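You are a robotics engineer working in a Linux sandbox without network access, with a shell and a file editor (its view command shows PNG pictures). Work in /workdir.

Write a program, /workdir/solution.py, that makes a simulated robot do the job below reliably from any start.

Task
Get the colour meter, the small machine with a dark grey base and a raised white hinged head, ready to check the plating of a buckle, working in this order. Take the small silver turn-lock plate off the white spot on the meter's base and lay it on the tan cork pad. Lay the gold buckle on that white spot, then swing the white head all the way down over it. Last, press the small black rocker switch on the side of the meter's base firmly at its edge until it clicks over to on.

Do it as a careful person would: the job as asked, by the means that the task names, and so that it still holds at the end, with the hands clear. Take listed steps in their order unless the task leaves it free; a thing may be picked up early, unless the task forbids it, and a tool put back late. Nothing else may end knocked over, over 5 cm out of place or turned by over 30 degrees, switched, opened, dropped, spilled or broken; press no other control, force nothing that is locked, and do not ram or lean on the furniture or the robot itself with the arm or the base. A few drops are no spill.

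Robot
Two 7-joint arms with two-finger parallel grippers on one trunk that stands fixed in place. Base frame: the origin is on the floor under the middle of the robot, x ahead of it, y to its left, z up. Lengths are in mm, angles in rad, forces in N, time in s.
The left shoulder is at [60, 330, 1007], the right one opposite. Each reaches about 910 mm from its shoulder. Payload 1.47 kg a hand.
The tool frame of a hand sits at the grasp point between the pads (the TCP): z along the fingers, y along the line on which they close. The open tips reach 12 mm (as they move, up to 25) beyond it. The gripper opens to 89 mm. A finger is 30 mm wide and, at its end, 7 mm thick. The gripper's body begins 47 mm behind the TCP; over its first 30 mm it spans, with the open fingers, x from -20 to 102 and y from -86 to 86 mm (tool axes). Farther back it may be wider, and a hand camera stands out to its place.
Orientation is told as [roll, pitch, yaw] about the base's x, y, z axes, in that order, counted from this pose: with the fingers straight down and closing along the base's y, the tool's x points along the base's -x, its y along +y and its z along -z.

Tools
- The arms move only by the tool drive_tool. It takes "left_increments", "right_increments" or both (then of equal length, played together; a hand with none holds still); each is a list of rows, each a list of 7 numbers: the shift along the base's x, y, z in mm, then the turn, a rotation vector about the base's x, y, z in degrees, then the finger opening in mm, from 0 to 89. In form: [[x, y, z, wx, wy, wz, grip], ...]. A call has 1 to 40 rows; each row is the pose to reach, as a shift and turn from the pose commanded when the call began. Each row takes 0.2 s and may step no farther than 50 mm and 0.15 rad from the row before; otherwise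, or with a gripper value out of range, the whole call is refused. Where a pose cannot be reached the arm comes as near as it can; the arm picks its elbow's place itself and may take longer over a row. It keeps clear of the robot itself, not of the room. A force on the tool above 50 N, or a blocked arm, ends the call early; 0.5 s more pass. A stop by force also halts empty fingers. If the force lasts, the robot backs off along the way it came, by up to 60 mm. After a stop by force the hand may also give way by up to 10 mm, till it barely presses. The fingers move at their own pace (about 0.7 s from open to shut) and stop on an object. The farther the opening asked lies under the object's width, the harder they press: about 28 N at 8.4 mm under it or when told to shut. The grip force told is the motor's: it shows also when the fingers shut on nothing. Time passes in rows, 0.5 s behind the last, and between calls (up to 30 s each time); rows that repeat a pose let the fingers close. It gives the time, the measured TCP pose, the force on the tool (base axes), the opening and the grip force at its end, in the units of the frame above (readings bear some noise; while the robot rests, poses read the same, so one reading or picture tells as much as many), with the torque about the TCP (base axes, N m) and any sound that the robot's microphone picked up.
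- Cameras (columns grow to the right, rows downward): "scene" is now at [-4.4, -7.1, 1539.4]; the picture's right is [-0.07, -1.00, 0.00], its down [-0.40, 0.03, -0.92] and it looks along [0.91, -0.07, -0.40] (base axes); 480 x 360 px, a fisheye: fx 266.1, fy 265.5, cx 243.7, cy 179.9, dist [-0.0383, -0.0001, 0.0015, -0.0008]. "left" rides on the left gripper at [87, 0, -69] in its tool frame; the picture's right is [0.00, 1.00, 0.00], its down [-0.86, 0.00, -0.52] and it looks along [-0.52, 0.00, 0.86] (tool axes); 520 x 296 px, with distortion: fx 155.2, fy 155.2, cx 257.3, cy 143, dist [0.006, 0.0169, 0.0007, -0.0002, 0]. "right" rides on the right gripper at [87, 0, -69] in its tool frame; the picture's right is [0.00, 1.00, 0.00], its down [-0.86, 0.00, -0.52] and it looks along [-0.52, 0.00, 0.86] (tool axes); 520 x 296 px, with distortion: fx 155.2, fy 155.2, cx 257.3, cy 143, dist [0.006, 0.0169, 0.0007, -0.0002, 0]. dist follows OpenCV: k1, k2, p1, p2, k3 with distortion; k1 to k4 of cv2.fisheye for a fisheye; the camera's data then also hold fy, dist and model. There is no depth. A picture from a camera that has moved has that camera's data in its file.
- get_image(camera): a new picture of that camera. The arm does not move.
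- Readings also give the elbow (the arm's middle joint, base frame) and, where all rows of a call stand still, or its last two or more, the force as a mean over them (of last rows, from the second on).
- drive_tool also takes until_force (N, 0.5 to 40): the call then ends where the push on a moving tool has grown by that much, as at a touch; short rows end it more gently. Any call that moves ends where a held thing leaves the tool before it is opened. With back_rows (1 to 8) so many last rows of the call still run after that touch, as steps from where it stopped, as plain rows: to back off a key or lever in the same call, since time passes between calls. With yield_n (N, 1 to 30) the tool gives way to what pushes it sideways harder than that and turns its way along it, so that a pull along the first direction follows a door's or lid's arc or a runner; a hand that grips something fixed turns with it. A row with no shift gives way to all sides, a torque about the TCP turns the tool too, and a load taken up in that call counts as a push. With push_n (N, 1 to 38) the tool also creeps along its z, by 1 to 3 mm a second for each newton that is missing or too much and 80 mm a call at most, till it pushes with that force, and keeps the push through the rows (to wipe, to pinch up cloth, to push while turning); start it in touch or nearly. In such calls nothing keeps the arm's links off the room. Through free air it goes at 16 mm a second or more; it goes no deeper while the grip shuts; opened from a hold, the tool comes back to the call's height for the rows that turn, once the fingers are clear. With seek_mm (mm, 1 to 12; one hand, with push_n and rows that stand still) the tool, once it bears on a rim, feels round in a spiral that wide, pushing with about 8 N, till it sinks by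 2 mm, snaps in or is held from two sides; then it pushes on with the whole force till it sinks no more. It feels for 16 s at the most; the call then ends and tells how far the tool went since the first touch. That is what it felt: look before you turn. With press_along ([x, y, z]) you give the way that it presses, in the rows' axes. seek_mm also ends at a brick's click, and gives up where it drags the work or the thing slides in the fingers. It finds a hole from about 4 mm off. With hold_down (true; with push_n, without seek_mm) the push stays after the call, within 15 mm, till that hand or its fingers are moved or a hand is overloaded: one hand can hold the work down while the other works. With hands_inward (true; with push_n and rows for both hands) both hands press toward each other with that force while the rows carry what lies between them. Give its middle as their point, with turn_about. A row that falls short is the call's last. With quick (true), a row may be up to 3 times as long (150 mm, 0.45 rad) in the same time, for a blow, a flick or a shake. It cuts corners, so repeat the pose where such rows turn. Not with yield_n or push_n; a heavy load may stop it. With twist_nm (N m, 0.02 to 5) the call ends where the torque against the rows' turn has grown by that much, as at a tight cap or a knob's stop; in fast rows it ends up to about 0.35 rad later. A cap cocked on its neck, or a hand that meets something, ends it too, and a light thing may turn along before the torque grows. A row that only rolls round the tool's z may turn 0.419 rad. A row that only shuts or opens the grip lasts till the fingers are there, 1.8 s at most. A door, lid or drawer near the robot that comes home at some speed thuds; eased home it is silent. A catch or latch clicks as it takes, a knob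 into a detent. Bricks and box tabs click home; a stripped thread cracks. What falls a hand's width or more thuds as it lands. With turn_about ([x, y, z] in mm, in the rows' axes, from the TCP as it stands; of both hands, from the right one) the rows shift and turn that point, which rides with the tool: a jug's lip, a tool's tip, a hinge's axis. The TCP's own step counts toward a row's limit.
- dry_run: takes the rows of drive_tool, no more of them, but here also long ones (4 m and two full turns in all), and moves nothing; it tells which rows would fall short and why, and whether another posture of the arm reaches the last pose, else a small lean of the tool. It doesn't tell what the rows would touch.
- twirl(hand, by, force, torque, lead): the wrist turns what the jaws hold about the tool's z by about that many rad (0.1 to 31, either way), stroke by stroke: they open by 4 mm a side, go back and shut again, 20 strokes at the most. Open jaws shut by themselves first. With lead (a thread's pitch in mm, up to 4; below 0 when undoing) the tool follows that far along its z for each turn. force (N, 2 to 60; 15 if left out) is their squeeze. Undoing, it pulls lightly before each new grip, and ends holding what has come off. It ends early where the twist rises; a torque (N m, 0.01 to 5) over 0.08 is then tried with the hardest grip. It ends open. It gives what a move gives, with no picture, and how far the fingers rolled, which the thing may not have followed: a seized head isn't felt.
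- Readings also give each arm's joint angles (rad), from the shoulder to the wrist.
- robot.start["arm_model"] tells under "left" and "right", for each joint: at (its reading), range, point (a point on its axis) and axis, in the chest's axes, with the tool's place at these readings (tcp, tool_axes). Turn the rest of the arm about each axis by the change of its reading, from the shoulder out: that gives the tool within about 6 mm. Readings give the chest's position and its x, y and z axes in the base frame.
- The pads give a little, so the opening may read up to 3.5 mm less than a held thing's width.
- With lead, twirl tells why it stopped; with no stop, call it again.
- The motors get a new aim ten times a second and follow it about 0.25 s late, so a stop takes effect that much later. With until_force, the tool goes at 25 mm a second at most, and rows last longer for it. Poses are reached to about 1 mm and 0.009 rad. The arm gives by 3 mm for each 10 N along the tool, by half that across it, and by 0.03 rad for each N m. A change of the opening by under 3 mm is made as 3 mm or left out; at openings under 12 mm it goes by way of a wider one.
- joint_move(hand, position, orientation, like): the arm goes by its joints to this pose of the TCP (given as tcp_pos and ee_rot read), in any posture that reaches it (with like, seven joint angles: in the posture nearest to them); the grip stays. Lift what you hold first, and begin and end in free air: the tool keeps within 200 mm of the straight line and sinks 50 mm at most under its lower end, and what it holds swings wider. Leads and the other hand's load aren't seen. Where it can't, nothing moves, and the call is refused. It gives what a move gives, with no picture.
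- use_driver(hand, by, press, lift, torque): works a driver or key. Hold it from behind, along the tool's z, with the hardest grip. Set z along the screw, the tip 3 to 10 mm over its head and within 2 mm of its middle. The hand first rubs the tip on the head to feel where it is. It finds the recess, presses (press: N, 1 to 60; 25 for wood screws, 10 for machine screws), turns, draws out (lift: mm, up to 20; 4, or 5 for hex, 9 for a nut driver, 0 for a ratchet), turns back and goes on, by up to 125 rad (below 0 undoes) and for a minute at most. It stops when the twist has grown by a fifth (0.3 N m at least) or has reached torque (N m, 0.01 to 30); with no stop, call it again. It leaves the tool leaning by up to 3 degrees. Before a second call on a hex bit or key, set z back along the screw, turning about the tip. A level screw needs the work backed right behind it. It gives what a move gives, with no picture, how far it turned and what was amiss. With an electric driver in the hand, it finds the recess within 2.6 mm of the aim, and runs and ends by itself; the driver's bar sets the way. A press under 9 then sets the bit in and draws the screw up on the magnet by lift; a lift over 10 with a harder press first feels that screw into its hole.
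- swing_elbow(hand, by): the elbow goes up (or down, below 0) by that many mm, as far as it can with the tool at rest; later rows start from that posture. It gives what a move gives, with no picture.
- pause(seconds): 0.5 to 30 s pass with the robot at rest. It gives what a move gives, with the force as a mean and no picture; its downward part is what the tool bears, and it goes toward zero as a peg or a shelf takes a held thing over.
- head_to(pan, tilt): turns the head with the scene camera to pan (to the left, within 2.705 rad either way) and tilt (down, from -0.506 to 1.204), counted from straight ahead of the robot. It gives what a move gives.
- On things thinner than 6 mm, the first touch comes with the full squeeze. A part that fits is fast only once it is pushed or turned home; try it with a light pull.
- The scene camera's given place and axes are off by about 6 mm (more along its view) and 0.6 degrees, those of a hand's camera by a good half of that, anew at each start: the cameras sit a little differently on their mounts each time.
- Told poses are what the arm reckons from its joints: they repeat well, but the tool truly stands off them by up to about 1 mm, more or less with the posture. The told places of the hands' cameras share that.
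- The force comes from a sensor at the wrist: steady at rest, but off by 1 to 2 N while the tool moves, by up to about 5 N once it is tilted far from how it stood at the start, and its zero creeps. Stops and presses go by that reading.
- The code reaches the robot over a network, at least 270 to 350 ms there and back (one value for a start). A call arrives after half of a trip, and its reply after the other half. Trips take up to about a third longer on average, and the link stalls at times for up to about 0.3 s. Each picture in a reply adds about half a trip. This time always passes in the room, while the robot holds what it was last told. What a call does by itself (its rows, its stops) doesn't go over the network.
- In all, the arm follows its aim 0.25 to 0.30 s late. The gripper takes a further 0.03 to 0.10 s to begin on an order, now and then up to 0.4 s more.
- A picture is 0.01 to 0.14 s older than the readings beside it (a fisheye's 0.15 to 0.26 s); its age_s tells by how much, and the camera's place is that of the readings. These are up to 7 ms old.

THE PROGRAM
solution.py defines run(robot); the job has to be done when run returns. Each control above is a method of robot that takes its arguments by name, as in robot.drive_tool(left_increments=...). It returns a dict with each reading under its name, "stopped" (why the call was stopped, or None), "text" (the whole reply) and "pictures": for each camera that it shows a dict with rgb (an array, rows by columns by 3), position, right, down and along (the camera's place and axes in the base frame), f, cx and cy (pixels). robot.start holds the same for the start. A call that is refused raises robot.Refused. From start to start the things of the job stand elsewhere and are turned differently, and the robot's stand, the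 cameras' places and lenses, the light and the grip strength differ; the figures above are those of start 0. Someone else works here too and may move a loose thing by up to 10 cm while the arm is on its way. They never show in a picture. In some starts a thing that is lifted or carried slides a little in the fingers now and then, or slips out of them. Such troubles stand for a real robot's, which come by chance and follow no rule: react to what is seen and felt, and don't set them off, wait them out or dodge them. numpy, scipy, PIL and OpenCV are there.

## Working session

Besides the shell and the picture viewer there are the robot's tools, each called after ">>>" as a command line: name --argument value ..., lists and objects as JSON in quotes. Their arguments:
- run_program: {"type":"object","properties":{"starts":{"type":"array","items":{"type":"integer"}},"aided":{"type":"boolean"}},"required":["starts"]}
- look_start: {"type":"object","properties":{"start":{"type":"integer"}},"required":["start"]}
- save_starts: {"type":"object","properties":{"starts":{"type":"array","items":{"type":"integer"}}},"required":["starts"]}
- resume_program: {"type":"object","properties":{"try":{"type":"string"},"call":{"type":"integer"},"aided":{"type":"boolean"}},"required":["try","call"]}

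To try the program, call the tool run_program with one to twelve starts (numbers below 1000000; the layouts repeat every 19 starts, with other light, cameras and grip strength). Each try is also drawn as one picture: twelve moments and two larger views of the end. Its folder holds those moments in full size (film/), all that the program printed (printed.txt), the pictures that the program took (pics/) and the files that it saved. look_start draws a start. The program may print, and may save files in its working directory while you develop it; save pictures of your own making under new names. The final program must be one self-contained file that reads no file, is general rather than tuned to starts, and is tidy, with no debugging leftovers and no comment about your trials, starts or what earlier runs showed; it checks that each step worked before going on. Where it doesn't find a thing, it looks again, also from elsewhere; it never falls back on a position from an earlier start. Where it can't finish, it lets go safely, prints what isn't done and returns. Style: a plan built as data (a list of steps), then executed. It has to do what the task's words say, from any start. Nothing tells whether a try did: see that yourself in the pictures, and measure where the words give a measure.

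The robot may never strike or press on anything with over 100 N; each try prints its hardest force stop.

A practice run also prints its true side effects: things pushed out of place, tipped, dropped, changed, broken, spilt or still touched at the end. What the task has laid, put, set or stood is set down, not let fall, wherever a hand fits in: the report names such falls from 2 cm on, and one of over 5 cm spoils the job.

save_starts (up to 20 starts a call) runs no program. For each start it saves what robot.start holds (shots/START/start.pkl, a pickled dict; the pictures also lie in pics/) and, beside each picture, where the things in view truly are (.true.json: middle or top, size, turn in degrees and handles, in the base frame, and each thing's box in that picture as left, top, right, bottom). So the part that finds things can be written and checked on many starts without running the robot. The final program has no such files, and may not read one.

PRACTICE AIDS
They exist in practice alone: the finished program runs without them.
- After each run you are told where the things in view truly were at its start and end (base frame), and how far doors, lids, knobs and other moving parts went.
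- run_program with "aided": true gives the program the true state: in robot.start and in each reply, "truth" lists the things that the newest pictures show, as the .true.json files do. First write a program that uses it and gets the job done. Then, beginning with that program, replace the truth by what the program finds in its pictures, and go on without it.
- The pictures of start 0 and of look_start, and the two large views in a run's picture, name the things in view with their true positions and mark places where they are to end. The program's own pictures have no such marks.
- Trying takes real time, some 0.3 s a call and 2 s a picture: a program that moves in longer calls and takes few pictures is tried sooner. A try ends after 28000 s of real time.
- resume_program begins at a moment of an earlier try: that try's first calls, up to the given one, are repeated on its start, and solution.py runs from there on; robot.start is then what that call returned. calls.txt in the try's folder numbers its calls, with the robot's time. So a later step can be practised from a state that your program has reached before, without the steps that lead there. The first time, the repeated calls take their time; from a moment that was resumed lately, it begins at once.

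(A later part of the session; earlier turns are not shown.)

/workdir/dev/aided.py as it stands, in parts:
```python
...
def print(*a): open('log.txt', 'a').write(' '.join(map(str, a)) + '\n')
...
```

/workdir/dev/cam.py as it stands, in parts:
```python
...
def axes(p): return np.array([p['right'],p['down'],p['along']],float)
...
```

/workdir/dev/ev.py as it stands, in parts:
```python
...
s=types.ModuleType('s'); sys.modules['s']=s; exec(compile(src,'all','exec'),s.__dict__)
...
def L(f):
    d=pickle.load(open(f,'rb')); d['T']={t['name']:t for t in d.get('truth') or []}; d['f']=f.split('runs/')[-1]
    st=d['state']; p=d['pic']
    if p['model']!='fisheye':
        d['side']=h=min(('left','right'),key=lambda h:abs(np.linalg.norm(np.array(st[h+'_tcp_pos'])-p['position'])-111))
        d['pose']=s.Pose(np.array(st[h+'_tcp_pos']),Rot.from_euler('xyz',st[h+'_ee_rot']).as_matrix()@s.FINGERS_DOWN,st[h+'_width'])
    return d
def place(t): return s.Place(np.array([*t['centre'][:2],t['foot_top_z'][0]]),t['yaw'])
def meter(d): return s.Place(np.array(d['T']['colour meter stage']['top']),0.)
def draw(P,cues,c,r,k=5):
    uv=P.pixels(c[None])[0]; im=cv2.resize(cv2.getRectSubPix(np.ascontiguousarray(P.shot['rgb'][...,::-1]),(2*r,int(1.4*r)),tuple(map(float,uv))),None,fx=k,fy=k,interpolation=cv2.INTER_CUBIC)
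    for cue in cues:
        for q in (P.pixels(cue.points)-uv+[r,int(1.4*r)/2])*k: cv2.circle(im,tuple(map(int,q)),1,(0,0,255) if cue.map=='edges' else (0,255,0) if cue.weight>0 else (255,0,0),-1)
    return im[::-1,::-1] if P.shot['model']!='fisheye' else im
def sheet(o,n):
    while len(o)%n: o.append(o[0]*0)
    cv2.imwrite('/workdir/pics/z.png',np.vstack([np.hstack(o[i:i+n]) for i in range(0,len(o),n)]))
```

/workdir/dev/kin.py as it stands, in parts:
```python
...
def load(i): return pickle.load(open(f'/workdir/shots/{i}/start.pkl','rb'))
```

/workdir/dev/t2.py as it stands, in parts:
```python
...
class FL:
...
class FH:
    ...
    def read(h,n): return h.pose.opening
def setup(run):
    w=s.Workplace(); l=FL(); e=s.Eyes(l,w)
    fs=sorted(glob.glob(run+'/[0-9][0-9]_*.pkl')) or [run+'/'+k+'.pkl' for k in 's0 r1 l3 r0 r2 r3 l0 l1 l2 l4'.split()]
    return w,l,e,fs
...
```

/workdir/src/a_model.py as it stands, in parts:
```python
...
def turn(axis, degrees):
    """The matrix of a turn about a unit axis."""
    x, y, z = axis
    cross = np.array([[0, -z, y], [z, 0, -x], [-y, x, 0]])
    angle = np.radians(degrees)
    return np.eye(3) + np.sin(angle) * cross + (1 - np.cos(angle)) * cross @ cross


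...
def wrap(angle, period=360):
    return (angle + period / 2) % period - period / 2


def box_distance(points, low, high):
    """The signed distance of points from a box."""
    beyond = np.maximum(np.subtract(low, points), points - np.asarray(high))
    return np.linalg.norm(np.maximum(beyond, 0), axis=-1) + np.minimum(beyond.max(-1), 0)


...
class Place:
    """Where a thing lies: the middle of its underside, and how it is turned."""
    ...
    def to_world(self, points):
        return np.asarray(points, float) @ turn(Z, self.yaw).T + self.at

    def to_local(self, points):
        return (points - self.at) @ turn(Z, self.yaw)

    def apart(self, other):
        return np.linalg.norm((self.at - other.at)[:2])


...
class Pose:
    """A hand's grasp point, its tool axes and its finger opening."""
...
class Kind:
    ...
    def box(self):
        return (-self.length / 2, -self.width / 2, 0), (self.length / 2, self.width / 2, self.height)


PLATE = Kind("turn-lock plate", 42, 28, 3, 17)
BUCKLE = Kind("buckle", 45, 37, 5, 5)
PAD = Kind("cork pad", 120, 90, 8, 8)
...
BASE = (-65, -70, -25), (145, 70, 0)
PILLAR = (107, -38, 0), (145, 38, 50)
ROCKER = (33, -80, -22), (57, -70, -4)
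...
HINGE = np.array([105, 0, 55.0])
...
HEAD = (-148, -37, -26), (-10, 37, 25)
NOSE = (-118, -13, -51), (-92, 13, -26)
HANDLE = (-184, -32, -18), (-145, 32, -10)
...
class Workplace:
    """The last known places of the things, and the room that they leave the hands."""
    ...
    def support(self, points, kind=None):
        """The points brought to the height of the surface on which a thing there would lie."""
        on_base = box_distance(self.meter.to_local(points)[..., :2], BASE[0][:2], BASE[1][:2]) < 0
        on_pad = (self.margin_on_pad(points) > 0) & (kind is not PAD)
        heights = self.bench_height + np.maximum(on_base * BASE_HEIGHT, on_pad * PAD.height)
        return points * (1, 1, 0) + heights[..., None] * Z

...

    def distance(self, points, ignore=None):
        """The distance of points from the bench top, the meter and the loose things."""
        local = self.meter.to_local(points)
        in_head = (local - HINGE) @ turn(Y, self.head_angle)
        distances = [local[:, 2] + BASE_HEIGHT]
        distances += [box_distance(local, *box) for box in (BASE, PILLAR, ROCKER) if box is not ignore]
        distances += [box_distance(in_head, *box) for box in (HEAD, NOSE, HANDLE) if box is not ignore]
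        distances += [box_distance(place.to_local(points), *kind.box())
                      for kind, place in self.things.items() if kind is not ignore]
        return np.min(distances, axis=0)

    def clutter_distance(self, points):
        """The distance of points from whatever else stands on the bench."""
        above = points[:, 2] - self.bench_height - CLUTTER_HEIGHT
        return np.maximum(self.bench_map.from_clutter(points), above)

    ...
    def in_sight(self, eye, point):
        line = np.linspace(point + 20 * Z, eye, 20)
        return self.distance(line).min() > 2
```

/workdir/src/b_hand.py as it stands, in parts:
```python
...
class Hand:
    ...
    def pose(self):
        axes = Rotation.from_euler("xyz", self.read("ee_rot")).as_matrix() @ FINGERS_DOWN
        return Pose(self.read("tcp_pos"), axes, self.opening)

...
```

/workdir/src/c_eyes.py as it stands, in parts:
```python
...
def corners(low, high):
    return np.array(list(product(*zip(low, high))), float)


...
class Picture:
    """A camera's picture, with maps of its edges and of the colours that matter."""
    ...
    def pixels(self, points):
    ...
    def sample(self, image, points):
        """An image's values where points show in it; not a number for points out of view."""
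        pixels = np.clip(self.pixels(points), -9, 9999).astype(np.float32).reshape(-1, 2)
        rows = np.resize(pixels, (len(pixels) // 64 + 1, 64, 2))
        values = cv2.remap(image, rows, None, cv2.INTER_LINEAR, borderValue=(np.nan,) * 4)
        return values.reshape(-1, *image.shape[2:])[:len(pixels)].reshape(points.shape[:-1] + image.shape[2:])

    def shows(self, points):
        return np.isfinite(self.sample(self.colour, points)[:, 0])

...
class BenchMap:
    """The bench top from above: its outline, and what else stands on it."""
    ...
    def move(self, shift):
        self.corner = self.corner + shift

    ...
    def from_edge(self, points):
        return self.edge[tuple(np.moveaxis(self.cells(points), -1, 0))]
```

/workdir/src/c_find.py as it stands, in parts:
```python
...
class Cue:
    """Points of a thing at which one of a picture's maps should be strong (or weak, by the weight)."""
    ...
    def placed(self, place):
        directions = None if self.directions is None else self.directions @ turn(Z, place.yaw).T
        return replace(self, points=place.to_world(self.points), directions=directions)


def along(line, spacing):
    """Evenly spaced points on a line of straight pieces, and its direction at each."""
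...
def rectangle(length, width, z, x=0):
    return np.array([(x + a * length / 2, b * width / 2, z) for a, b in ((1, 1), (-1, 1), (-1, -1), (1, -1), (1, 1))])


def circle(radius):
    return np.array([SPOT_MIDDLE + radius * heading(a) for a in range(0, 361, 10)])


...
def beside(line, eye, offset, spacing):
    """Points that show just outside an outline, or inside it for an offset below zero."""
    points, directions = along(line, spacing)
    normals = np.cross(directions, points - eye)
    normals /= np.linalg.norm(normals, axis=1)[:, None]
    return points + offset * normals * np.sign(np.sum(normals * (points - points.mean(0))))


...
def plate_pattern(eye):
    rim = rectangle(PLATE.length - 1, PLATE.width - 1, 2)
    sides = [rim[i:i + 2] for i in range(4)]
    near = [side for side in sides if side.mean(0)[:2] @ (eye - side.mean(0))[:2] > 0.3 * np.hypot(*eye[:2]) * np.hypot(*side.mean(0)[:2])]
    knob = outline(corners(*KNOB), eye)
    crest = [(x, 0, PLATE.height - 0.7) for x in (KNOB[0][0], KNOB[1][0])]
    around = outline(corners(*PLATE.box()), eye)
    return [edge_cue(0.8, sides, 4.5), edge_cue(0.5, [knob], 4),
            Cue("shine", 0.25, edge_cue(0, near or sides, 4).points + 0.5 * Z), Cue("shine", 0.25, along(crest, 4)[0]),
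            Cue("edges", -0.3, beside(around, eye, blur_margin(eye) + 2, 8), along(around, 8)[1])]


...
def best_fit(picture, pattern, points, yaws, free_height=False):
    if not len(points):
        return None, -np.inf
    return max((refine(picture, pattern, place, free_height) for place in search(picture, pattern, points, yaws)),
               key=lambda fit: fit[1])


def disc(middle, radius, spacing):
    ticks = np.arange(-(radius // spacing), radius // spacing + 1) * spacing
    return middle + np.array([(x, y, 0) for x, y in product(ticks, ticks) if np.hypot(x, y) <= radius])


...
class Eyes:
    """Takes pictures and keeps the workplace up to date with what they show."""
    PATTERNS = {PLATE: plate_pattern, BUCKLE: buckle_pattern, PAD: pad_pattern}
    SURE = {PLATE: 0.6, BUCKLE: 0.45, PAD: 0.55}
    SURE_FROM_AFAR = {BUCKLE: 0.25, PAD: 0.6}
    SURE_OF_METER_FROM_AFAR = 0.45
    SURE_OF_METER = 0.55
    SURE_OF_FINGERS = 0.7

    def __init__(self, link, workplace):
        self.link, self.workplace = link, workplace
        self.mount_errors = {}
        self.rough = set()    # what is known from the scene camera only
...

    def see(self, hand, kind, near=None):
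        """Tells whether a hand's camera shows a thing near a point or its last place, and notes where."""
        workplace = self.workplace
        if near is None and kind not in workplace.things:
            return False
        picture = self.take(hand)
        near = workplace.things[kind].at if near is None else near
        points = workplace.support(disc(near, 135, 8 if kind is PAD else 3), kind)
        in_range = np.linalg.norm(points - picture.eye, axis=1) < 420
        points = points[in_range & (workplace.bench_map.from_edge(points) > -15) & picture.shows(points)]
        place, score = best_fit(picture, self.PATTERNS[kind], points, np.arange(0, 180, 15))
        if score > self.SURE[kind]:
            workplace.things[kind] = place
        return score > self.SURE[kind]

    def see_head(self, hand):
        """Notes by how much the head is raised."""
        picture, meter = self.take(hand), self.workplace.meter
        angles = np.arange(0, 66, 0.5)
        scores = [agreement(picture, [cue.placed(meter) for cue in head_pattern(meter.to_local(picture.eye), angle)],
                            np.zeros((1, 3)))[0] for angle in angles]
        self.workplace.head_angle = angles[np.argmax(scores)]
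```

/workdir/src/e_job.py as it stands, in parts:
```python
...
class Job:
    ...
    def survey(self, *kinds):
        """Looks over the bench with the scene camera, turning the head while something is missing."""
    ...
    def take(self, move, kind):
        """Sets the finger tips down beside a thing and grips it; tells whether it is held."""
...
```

```bash
cd /workdir; cat dev/t3.py dev/t2.py dev/ev.py dev/crops.py dev/mont.py; ls runs | tail -30; ls runs/014_start29
```

```text
from t2 import *
from multiprocessing import Pool
cv2.setNumThreads(1)
last=[None]
_bf=s.best_fit
def bf(*a,**k): r=_bf(*a,**k); last[0]=r; return r
s.best_fit=bf
def job(run):
    w,l,e,fs=setup(run); rng=np.random.default_rng(0); R=[]
    d0=l.d=L(fs[0]); e.survey(); T=dict(d0['T'])
    for f in fs[1:]:
        d=l.d=L(f); T.update(d['T'])
        if 'side' not in d: continue
        h=FH(d); M=s.Place(np.array(T['colour meter stage']['top']),0); w.head_angle=T['colour meter head']['now']
        if 'colour meter' in T: M=s.Place(np.array(T['colour meter']['centre'])*[1,1,0]+[-40,0,1025],0)
        P=e.take(h); tag=f.split('_')[-1][:-4]
        if 'm' in WHAT and P.shows(M.to_world([[0,0,0],[-60,0,0]])).all():
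            w.meter=s.Place(M.at+[*rng.uniform(-12,12,2),0],0); t=time.time(); e.see_meter(h); m,sc=last[0]
            R.append(('meter',d['f'],sc,m.at-M.at,m.yaw,np.linalg.norm(M.at-P.eye),tag,0,time.time()-t))
        w.meter=M; w.things={k:place(T[k.name]) for k in(s.PAD,s.PLATE,s.BUCKLE)}
        for k,c in((s.PAD,'c'),(s.PLATE,'p'),(s.BUCKLE,'b')):
            p=place(T[k.name]); dist=np.linalg.norm(p.at-P.eye)
            if c not in WHAT or k.name not in d['T'] or dist>400 or not P.shows(p.to_world(s.corners(*k.box()))).all() or abs(p.at[2]-w.support(p.at,k)[2])>2 or not w.in_sight(P.eye,p.at): continue
            t=time.time(); e.see(h,k,p.at+[*rng.uniform(-50,50,2),0]); t=time.time()-t; m,sc=last[0]; w.things[k]=p
            pts=w.support(s.disc(p.at,150,8 if k is s.PAD else 3),k); pts=pts[(np.linalg.norm(pts-p.at,axis=1)>k.length*1.1)&(np.linalg.norm(pts-P.eye,axis=1)<420)&(w.bench_map.from_edge(pts)>-15)&P.shows(pts)]
            fp,neg=_bf(P,e.PATTERNS[k],pts,np.arange(0,180,15))
            if fp.apart(p)<k.length*.6: neg=0
            R.append((k.name,d['f'],sc,m.at-p.at,s.wrap(m.yaw-p.yaw,180),dist,tag,neg,t,M.to_local(fp.at)))
    return R
WHAT=sys.argv[1]
if __name__=='__main__':
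    runs=sorted(sum((glob.glob('../runs/'+a) for a in sys.argv[2:]),[]))
    R=sum(Pool(2).map(job,runs,1),[]); pickle.dump(R,open('/tmp/R.pkl','wb'))
    for n in sorted({r[0] for r in R}):
        for lo,hi in((0,190),(190,270),(270,999)):
            Q=[r for r in R if r[0]==n and lo<r[5]<=hi]
            if not Q: continue
            E=np.array([[*r[3],r[4]] for r in Q]); sc=np.array([r[2] for r in Q]); ng=np.array([r[7] for r in Q]); good=(np.linalg.norm(E[:,:3],axis=1)<(12 if hi>300 or n=='cork pad' else 6))&(abs(E[:,3])<15)
            print(n,lo,len(Q),'bad',(~good).sum(),'mean',E[good].mean(0),'sd',E[good].std(0),'score',np.percentile(sc[good],[0,5,50]),'neg',np.percentile(ng,[50,90,100]),'t %.1f'%np.mean([r[8] for r in Q]))
            for r in [r for r,g in zip(Q,good) if not g][:6]: print('     ',r[1],round(r[2],2),r[3].round(),round(r[4]),round(r[5]))
from ev import *
import os
class FL:
    def picture(f,c): return f.d['pic']
class FH:
    holding=None
    def __init__(h,d): h.side=d['side']; h.pose=d['pose']
    def read(h,n): return h.pose.opening
def setup(run):
    w=s.Workplace(); l=FL(); e=s.Eyes(l,w)
    fs=sorted(glob.glob(run+'/[0-9][0-9]_*.pkl')) or [run+'/'+k+'.pkl' for k in 's0 r1 l3 r0 r2 r3 l0 l1 l2 l4'.split()]
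    return w,l,e,fs
if __name__=='__main__':
  for run in sorted(sum((glob.glob('../runs/'+a) for a in sys.argv[1:]),[])):
    w,l,e,fs=setup(run); d=l.d=L(fs[0]); t=time.time(); ok=e.survey(); o=f"{run[8:]} meter {e.score:.2f} "
    if ok:
        o+=f"{w.meter.at-meter(d).at} {w.meter.yaw:.0f}"
        for k in (s.PAD,s.BUCKLE):
            f=e.spot_from_afar({k}); o+=f" | {e.score:.2f}"
            if f: T=place(d['T'][k.name]); o+=f" {(w.things[k].at-T.at)[:2].round()} {s.wrap(w.things[k].yaw-T.yaw,180):.0f}"
    print(o,round(time.time()-t,1))
import glob,pickle,time,sys,types,numpy as np,cv2
np.set_printoptions(precision=2,suppress=True,linewidth=200)
src=''.join(open('/workdir/src/'+f).read() for f in('a_model.py','b_hand.py','c_eyes.py','c_find.py','d_plan.py','e_job.py'))
s=types.ModuleType('s'); sys.modules['s']=s; exec(compile(src,'all','exec'),s.__dict__)
from scipy.spatial.transform import Rotation as Rot
def L(f):
    d=pickle.load(open(f,'rb')); d['T']={t['name']:t for t in d.get('truth') or []}; d['f']=f.split('runs/')[-1]
    st=d['state']; p=d['pic']
    if p['model']!='fisheye':
        d['side']=h=min(('left','right'),key=lambda h:abs(np.linalg.norm(np.array(st[h+'_tcp_pos'])-p['position'])-111))
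        d['pose']=s.Pose(np.array(st[h+'_tcp_pos']),Rot.from_euler('xyz',st[h+'_ee_rot']).as_matrix()@s.FINGERS_DOWN,st[h+'_width'])
    return d
def place(t): return s.Place(np.array([*t['centre'][:2],t['foot_top_z'][0]]),t['yaw'])
def meter(d): return s.Place(np.array(d['T']['colour meter stage']['top']),0.)
def draw(P,cues,c,r,k=5):
    uv=P.pixels(c[None])[0]; im=cv2.resize(cv2.getRectSubPix(np.ascontiguousarray(P.shot['rgb'][...,::-1]),(2*r,int(1.4*r)),tuple(map(float,uv))),None,fx=k,fy=k,interpolation=cv2.INTER_CUBIC)
    for cue in cues:
        for q in (P.pixels(cue.points)-uv+[r,int(1.4*r)/2])*k: cv2.circle(im,tuple(map(int,q)),1,(0,0,255) if cue.map=='edges' else (0,255,0) if cue.weight>0 else (255,0,0),-1)
    return im[::-1,::-1] if P.shot['model']!='fisheye' else im
def sheet(o,n):
    while len(o)%n: o.append(o[0]*0)
    cv2.imwrite('/workdir/pics/z.png',np.vstack([np.hstack(o[i:i+n]) for i in range(0,len(o),n)]))
import sys,glob,pickle,cv2,numpy as np
sys.path.insert(0,'/workdir/dev'); from cam import *
name=sys.argv[1]; fs=[f for g in sys.argv[3:] for f in sorted(glob.glob(g))]; o=[]
for f in fs:
    d=L(f); T={t['name']:t for t in d['truth']}; p=d['pic']
    if name not in T: continue
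    c=np.array(T[name]['centre']); uv=project(p,c); r=max(8,int(45*p['f']/np.linalg.norm(c-p['position'])))
    if not(0<uv[0]<p['rgb'].shape[1] and 0<uv[1]<p['rgb'].shape[0]): continue
    im=cv2.getRectSubPix(np.ascontiguousarray(p['rgb'][...,::-1]),(2*r,int(1.3*r)),tuple(map(float,uv)))
    if p['rgb'].shape[0]==296: im=im[::-1,::-1]
    im=cv2.resize(im,(196,128),interpolation=cv2.INTER_CUBIC); cv2.putText(im,f.split('start')[1][:5],(2,12),0,.4,(0,255,0),1); o.append(im)
o=o[::int(sys.argv[2])][:56]
while len(o)%8: o.append(o[0]*0)
cv2.imwrite('/workdir/pics/z.png',np.vstack([np.hstack(o[i:i+8]) for i in range(0,len(o),8)]))
import sys,cv2,numpy as np,pickle
run=sys.argv[1]; o=[]
for n in sys.argv[2:]:
    if n.endswith('.png'): im=cv2.imread(f'{run}/pics/{n}')
    else: im=pickle.load(open(f'{run}/{n}.pkl','rb'))['pic']['rgb'][...,::-1]
    if im.shape[0]==296: im=im[::-1,::-1]
    else: im=cv2.resize(im,(395,296))
    t=np.zeros((296,520,3),np.uint8); t[:,:im.shape[1]]=im; cv2.putText(t,n,(3,290),0,.5,(0,255,0),1); o.append(t)
while len(o)%3: o.append(o[0]*0)
cv2.imwrite('/workdir/pics/z.png',np.vstack([np.hstack(o[i:i+3]) for i in range(0,len(o),3)]))
004_start1
005_start0
006_start0
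007_start7
008_start7
009_start7
010_start19
010_start20
010_start21
010_start22
010_start23
010_start24
010_start25
010_start26
010_start27
010_start28
011_start0
012_start0
013_start19
013_start20
013_start21
013_start22
013_start23
013_start24
013_start25
013_start26
014_start29
014_start30
014_start31
014_start32
01_scene.pkl
02_plate.pkl
03_plate.pkl
04_plate.pkl
05_plate.pkl
06_plate.pkl
07_meter.pkl
08_plate.pkl
09_plate.pkl
10_plate.pkl
11_plate.pkl
12_meter.pkl
13_plate.pkl
14_plate.pkl
15_plate.pkl
16_scene.pkl
17_plate.pkl
18_meter.pkl
19_plate.pkl
20_plate.pkl
21_plate.pkl
calls.txt
film
film.png
log.txt
pics
printed.txt
solution.py
trace.txt
```

```bash
cd /workdir; python dev/crops.py "turn-lock plate" 3 'runs/014_start*/*_plate.pkl' 'runs/013_start*/*_plate.pkl'
```

```text
(no output)
```

View /workdir/pics/z.png

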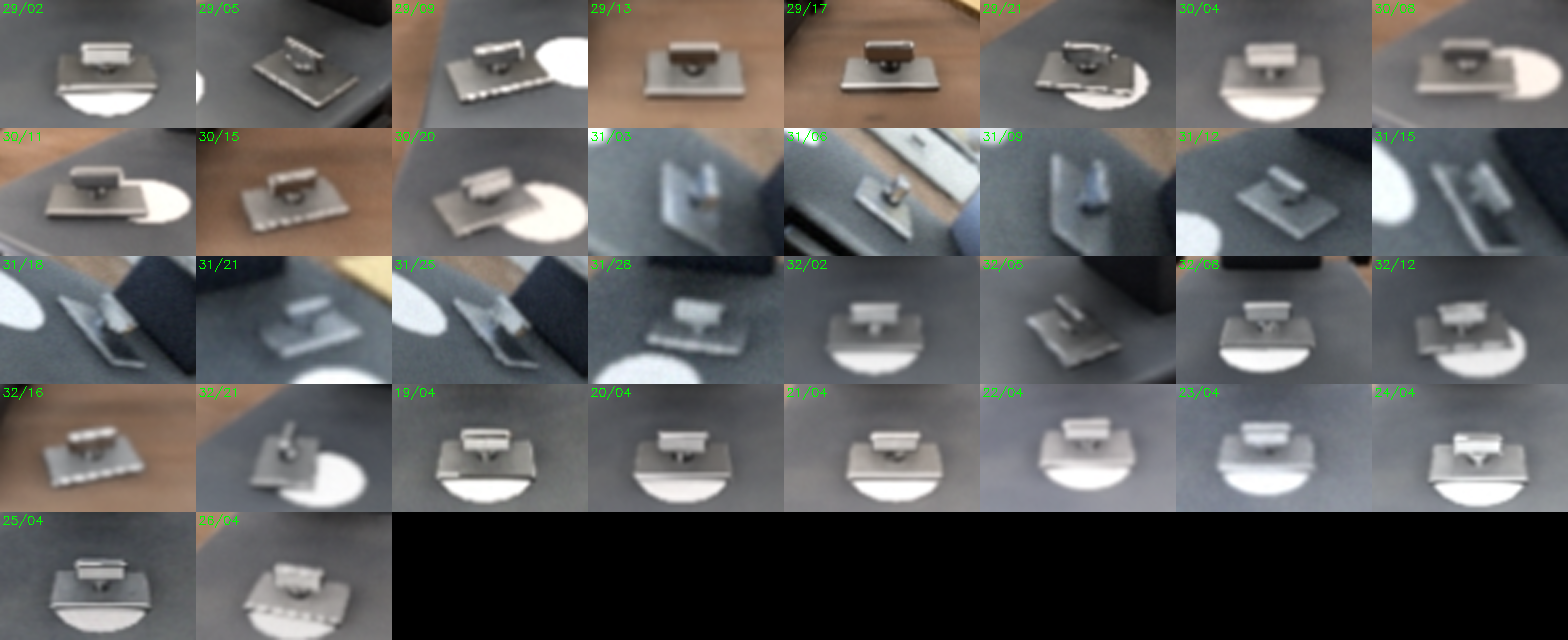

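```bash
cd /workdir/dev; cat > mkcache.py <<'EOF'
from t2 import *
from multiprocessing import Pool
cv2.setNumThreads(1)
def job(run):
    w,l,e,fs=setup(run); R=[]
    d0=l.d=L(fs[0]); e.survey(); T=dict(d0['T']); bm=w.bench_map
    bm.move(meter(d0).at-w.meter.at); bm.picture=None
    for f in fs[1:]:
        d=l.d=L(f); T.update(d['T'])
        if 'side' not in d: continue
        h=FH(d); M=s.Place(np.array(T['colour meter stage']['top']),0)
        if 'colour meter' in T: M=s.Place(np.array(T['colour meter']['centre'])*[1,1,0]+[-40,0,1025],0)
        P=e.take(h)
        R.append(dict(f=d['f'],pic=d['pic'],side=h.side,pose=(h.pose.at,h.pose.axes,h.pose.opening),err=e.mount_errors.get(h.side),M=M.at,head=T['colour meter head']['now'],T={k.name:(place(T[k.name]).at,T[k.name]['yaw'],k.name in d['T']) for k in (s.PAD,s.PLATE,s.BUCKLE)}))
    return run,vars(bm),R
if __name__=='__main__':
    runs=sorted(sum((glob.glob('../runs/'+a) for a in sys.argv[1:]),[]))
    pickle.dump(Pool(2).map(job,runs,1),open('/workdir/dev/cache.pkl','wb'))
EOF
time python mkcache.py '013_*' '014_*' '010_*'; ls -la cache.pkl
```

```text
-rw-r--r-- 1 agent agent 150780528 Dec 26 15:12 cache.pkl
real	0m56.193s
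user	1m47.435s
sys	0m1.474s
```

```bash
cd /workdir/dev; cat > t4.py <<'EOF'
from t2 import *
from multiprocessing import Pool
cv2.setNumThreads(1)
C=pickle.load(open('/workdir/dev/cache.pkl','rb'))
last=[None]
_bf=s.best_fit
def bf(*a,**k): last.append(a); r=_bf(*a,**k); last[0]=r; return r
s.best_fit=bf
def world(bm,r,rng,noise=1):
    w=s.Workplace(); l=FL(); e=s.Eyes(l,w); w.bench_map=b=s.BenchMap.__new__(s.BenchMap); vars(b).update(bm)
    l.d=dict(pic=r['pic']); h=FH(dict(side=r['side'],pose=s.Pose(*r['pose']))); e.mount_errors[h.side]=r['err'] if r['err'] is not None else np.zeros(3)
    w.meter=s.Place(r['M']+noise*rng.normal(0,.7,3),0); w.head_angle=r['head']
    w.things={k:s.Place(*r['T'][k.name][:2]) for k in (s.PAD,s.PLATE,s.BUCKLE)}
    return w,e,h
K={'p':s.PLATE,'b':s.BUCKLE,'c':s.PAD}
def job(c):
    run,bm,R=c; rng=np.random.default_rng(0); out=[]; k=K[WHAT]
    for r in R:
        w,e,h=world(bm,r,rng); p=w.things[k]; P=s.Picture(r['pic']); dist=np.linalg.norm(p.at-P.eye)
        if abs(p.at[2]-w.support(p.at,k)[2])>3.5: continue
        vis=r['T'][k.name][2] and dist<MAXD and P.shows(p.to_world(s.corners(*k.box()))).all() and w.in_sight(P.eye,p.at)
        sc=m=None; t=time.time()
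        if vis:
            w.things[k]=s.Place(p.at+[*rng.uniform(-50,50,2),0],0)
            e.see(h,k); m,sc=last[0]
        else:
            e.see(h,k,w.support(P.eye+P.axes[2]*120*[1,1,0]))
        t=time.time()-t
        pic,pat,pts,yaws=last[-1][:4]; del last[1:]
        fp,neg=_bf(pic,pat,pts[np.linalg.norm(pts-p.at,axis=1)>k.length*1.0],yaws)
        if fp is None or fp.apart(p)<k.length*.6: neg=0
        out.append(dict(f=r['f'],vis=vis and m is not None,lost=vis and m is None,sc=sc,err=None if m is None else np.r_[m.at-p.at,s.wrap(m.yaw-p.yaw,180)],dist=dist,neg=neg,fp=None if fp is None else (fp.at,fp.yaw),fl=None if fp is None else w.meter.to_local(fp.at),t=t,m=None if m is None else (m.at,m.yaw),rel=w.meter.to_local(p.at)))
    return out
if __name__=='__main__':
    WHAT=sys.argv[1]; MAXD=float(sys.argv[2]) if len(sys.argv)>2 else 300
    R=sum(Pool(2).map(job,C,1),[]); pickle.dump(R,open('/tmp/R.pkl','wb'))
    print('lost',[(r['f'],r['rel'].round()) for r in R if r['lost']])
    for lo,hi in((0,190),(190,250),(250,999)):
        Q=[r for r in R if r['vis'] and lo<r['dist']<=hi]
        if not Q: continue
        E=np.array([r['err'] for r in Q]); sc=np.array([r['sc'] for r in Q]); good=(np.linalg.norm(E[:,:3],axis=1)<(12 if WHAT=='c' else 6))&(abs(E[:,3])<15)
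        print(lo,len(Q),'bad',(~good).sum(),'mean',E[good].mean(0),'sd',E[good].std(0),'score',np.percentile(sc[good],[0,5,25,50]),'t %.1f'%np.mean([r['t'] for r in Q]))
        for r in [r for r,g in zip(Q,good) if not g][:10]: print('     ',r['f'],round(r['sc'],2),r['err'].round(),round(r['dist']),r['rel'].round())
    print('neg',len(R),np.percentile([r['neg'] for r in R],[50,90,99,100]))
    for r in sorted(R,key=lambda r:-r['neg'])[:12]: print('     ',r['f'],round(r['neg'],2),r['fl'].round())
EOF
cat > show4.py <<'EOF'
from t4 import *
R=pickle.load(open('/tmp/R.pkl','rb')); k=K[sys.argv[1]]; mode=sys.argv[2]; o=[]
by={r['f']:(bm,r) for _,bm,RR in C for r in RR}
if mode=='neg': Q=sorted(R,key=lambda r:-r['neg'])[:20]
elif mode=='low': Q=sorted([r for r in R if r['vis']],key=lambda r:r['sc'])[:20]
else: Q=sorted([r for r in R if r['vis']],key=lambda r:-np.linalg.norm(r['err']*[1,1,1,.4]))[:20]
for q in Q:
    w,e,h=world(*by[q['f']],np.random.default_rng(0),0); P=e.take(h); pl=s.Place(*(q['fp'] if mode=='neg' else q['m']))
    r=int(50*155/np.linalg.norm(pl.at-P.eye))
    im=cv2.resize(np.ascontiguousarray(draw(P,[c.placed(pl) for c in e.PATTERNS[k](pl.to_local(P.eye))],pl.at,r,160/r)),(320,224))
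    cv2.putText(im,q['f'][9:14]+' %.2f'%(q['neg'] if mode=='neg' else q['sc']),(2,12),0,.45,(0,255,0),1); o.append(im)
sheet(o,5)
EOF
cd ../src; python - <<'EOF'
import re
p='c_find.py'; t=open(p).read()
old=t[t.index("    def see(self, hand, kind"):t.index("    def see_head")]
new='''    def see(self, hand, kind, near=None):
        """Tells whether a hand's camera shows a thing near a point or its last place, and notes where."""
        workplace = self.workplace
        if near is None and kind not in workplace.things:
            return False
        picture = self.take(hand)
        near = workplace.things[kind].at if near is None else near
        place, score = best_fit(picture, self.PATTERNS[kind], self.possible_places(picture, kind, near), np.arange(0, 180, 15))
        if score > self.SURE[kind]:
            workplace.things[kind] = place
        return score > self.SURE[kind]

    def possible_places(self, picture, kind, near):
        """The points near by at which a thing could lie, and where the picture shows something."""
        workplace = self.workplace
        points = workplace.support(disc(near, 135, 8 if kind is PAD else 3), kind)
        points = points[(np.linalg.norm(points - picture.eye, axis=1) < self.RANGE[kind])
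                        & (workplace.bench_map.from_edge(points) > -15) & picture.shows(points)]
        if kind is PLATE:
            strength = cv2.dilate(np.nan_to_num(np.linalg.norm(picture.maps["edges"], axis=-1)), np.ones((5, 5)))
            points = points[picture.sample(strength, points + PLATE.height * Z) > 0.3]
        rays = np.linspace(points + 8 * Z, picture.eye, 25)
        return points[(workplace.from_meter(rays).min(0) > 0) & (workplace.from_meter(points + 12 * Z) > 10)]

'''
t=t.replace(old,new)
t=t.replace("    SURE_FROM_AFAR =","    RANGE = {PLATE: 300, BUCKLE: 380, PAD: 420}\n    SURE_FROM_AFAR =")
t=t.replace('''            Cue("edges", -0.3, beside(around''','''            Cue("grey", 0.3, along(rectangle(30, 16, PLATE.thickness), 8)[0]),
            Cue("edges", -0.3, beside(around''')
open(p,'w').write(t)
p='a_model.py'; t=open(p).read()
old=t[t.index("    def distance(self, points"):t.index("    def clutter_distance")]
new='''    def from_meter(self, points, ignore=None):
        local = self.meter.to_local(points)
        in_head = (local - HINGE) @ turn(Y, self.head_angle)
        return np.min([box_distance(local, *box) for box in (BASE, PILLAR, ROCKER)]
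                      + [box_distance(in_head, *box) for box in (HEAD, NOSE, HANDLE) if box is not ignore], axis=0)

    def distance(self, points, ignore=None):
        """The distance of points from the bench top, the meter and the loose things."""
        return np.min([points[:, 2] - self.bench_height, self.from_meter(points, ignore)]
                      + [box_distance(place.to_local(points), *kind.box())
                         for kind, place in self.things.items() if kind is not ignore], axis=0)

'''
t=t.replace(old,new); open(p,'w').write(t)
EOF
cd ../dev; time python t4.py p; python show4.py p neg
```

```text
lost []
0 90 bad 15 mean [-0.15 -0.   -0.23 -0.73] sd [2.44 1.24 0.68 2.66] score [0.75 0.78 0.87 0.9 ] t 0.6
      010_start21/l4.pkl 0.91 [ 74. -13.   0. -30.] 169 [ 0. -0. -0.]
      010_start22/l4.pkl 0.81 [56. 13.  0. 56.] 169 [ 0. -0. -0.]
      010_start23/l4.pkl 0.98 [78.  9. -0. 33.] 168 [1. 0. 0.]
      010_start24/l4.pkl 0.93 [ 66.  10.  -0. -35.] 169 [1. 0. 0.]
      010_start25/l4.pkl 1.0 [ 72. -13.  -0.  30.] 169 [1. 0. 0.]
      010_start26/l4.pkl 1.03 [ 81.  16.  -0. -35.] 169 [1. 0. 0.]
      010_start27/l4.pkl 0.9 [ 70. -12.   0. -32.] 170 [ 0. -0. -0.]
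      010_start28/l4.pkl 0.93 [ 75.   9.  -0. -28.] 170 [1. 0. 0.]
      013_start23/05_plate.pkl 0.7 [85. -5. -0. 46.] 143 [1. 0. 0.]
      013_start26/03_pad.pkl 0.76 [-7.  1.  1. -3.] 189 [-0. -1. -1.]
190 63 bad 6 mean [-0.16 -0.54  0.03 -1.73] sd [2.51 1.67 0.61 3.31] score [0.58 0.72 0.8  0.87] t 0.6
      010_start24/r1.pkl 0.86 [-6. -0.  0.  5.] 221 [-0.  0. -0.]
      010_start26/r1.pkl 0.81 [-8.  1.  0. -3.] 222 [-0.  0. -0.]
      013_start25/07_plate.pkl 0.77 [ 39. 189.  17.  83.] 213 [ -86. -216.  -17.]
      014_start31/11_plate.pkl 0.81 [-2. -7.  1. -3.] 209 [ 46. -17.  -1.]
      014_start31/15_plate.pkl 0.92 [-4. -5.  1. -4.] 237 [ 45. -16.  -1.]
      014_start31/19_plate.pkl 0.9 [-5. -5.  0. -1.] 239 [ 43. -13.  -0.]
250 11 bad 3 mean [-0.27  0.54  0.24  1.68] sd [2.15 2.97 0.79 3.24] score [0.75 0.76 0.82 0.88] t 0.6
      010_start22/l2.pkl 0.78 [-11.  11.   0. -74.] 272 [ 1.  0. -0.]
      010_start27/r3.pkl 0.83 [-25. -22.  -0. -22.] 285 [-0. -1.  0.]
      013_start21/11_meter.pkl 0.63 [-58.  49.  -7. -89.] 298 [  88. -163.  -18.]
neg 269 [0.64 0.77 0.97 1.03]
      010_start26/l4.pkl 1.03 [81. 17.  0.]
      010_start25/l4.pkl 1.0 [ 73. -13.   0.]
      010_start23/l4.pkl 1.0 [ 81. -13.   0.]
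      010_start22/l4.pkl 0.96 [ 78. -12.   0.]
      010_start20/l4.pkl 0.96 [79. 10.  0.]
      010_start28/l4.pkl 0.93 [76.  9.  0.]
      010_start24/l4.pkl 0.93 [67. 10.  0.]
      010_start21/l4.pkl 0.91 [ 76. -13.   0.]
      010_start27/l4.pkl 0.9 [ 70. -12.   0.]
      013_start23/10_buckle.pkl 0.87 [-5.  1.  0.]
      010_start28/l2.pkl 0.86 [-45. 417. -25.]
      013_start22/10_buckle.pkl 0.85 [-57.   4.   0.]
real	2m42.203s
user	5m7.514s
sys	0m0.639s
```

View /workdir/pics/z.png

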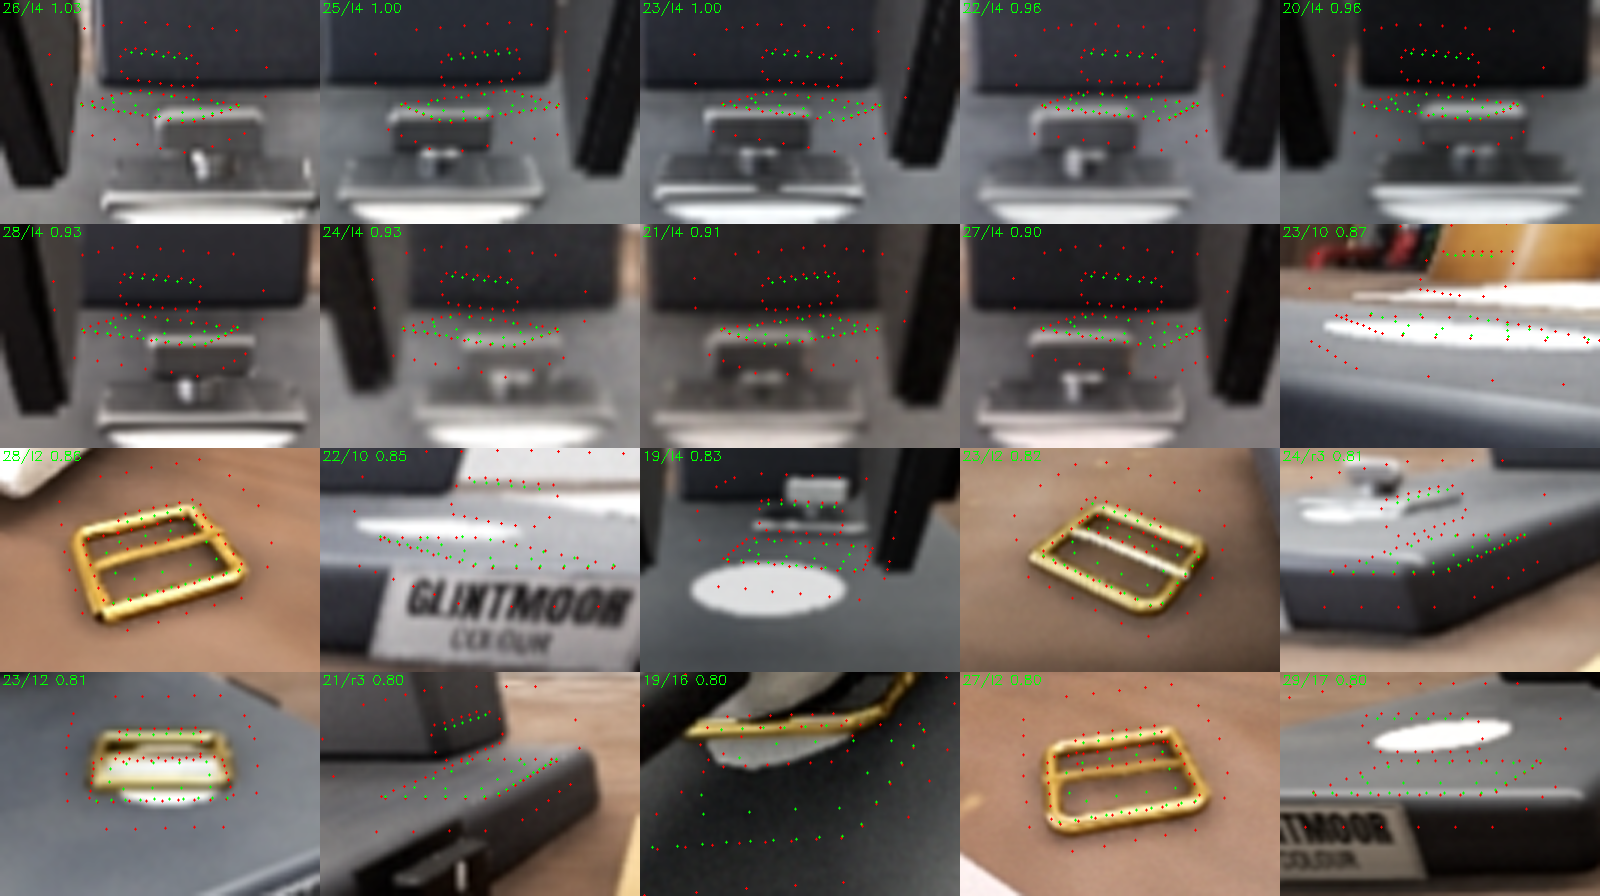

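```bash
cd /workdir/dev; cat > wire.py <<'EOF'
from t4 import *
o=[]; k=s.PLATE
Q=[(bm,r) for _,bm,RR in C for r in RR if r['T'][k.name][2] and r['pose'][2]>50]
for bm,r in Q:
    w,e,h=world(bm,r,np.random.default_rng(0),0); p=w.things[k]; P=s.Picture(r['pic'],h.pose.axes@e.mount_errors[h.side]); v=P.eye-p.at; d=np.linalg.norm(v)
    if d>175 or v[2]/d<.5 or not P.shows(p.to_world(s.corners(*k.box()))).all(): continue
    R=int(34*155/d); kk=200/R; uv=P.pixels((p.at+5*s.Z)[None])[0]
    M=np.array([[kk,0,200-kk*uv[0]],[0,kk,140-kk*uv[1]]])
    im=cv2.warpAffine(np.ascontiguousarray(r['pic']['rgb'][...,::-1]),M,(400,280),flags=cv2.INTER_CUBIC)
    for z,l,wd in((3,42,28),(17,24,5)):
        for q in P.pixels(p.to_world(s.along(s.rectangle(l,wd,z),2)[0])): cv2.circle(im,tuple(map(int,M@[*q,1])),1,(0,0,255),-1)
    im=np.ascontiguousarray(im[::-1,::-1]); cv2.putText(im,r['f'][9:14]+' %d %d'%(d,np.degrees(np.arcsin(v[2]/d))),(2,12),0,.45,(0,255,0),1); o.append(im)
print(len(o)); sheet(o[::max(1,len(o)//16)][:16],4)
EOF
python wire.py
```

```text
9
```

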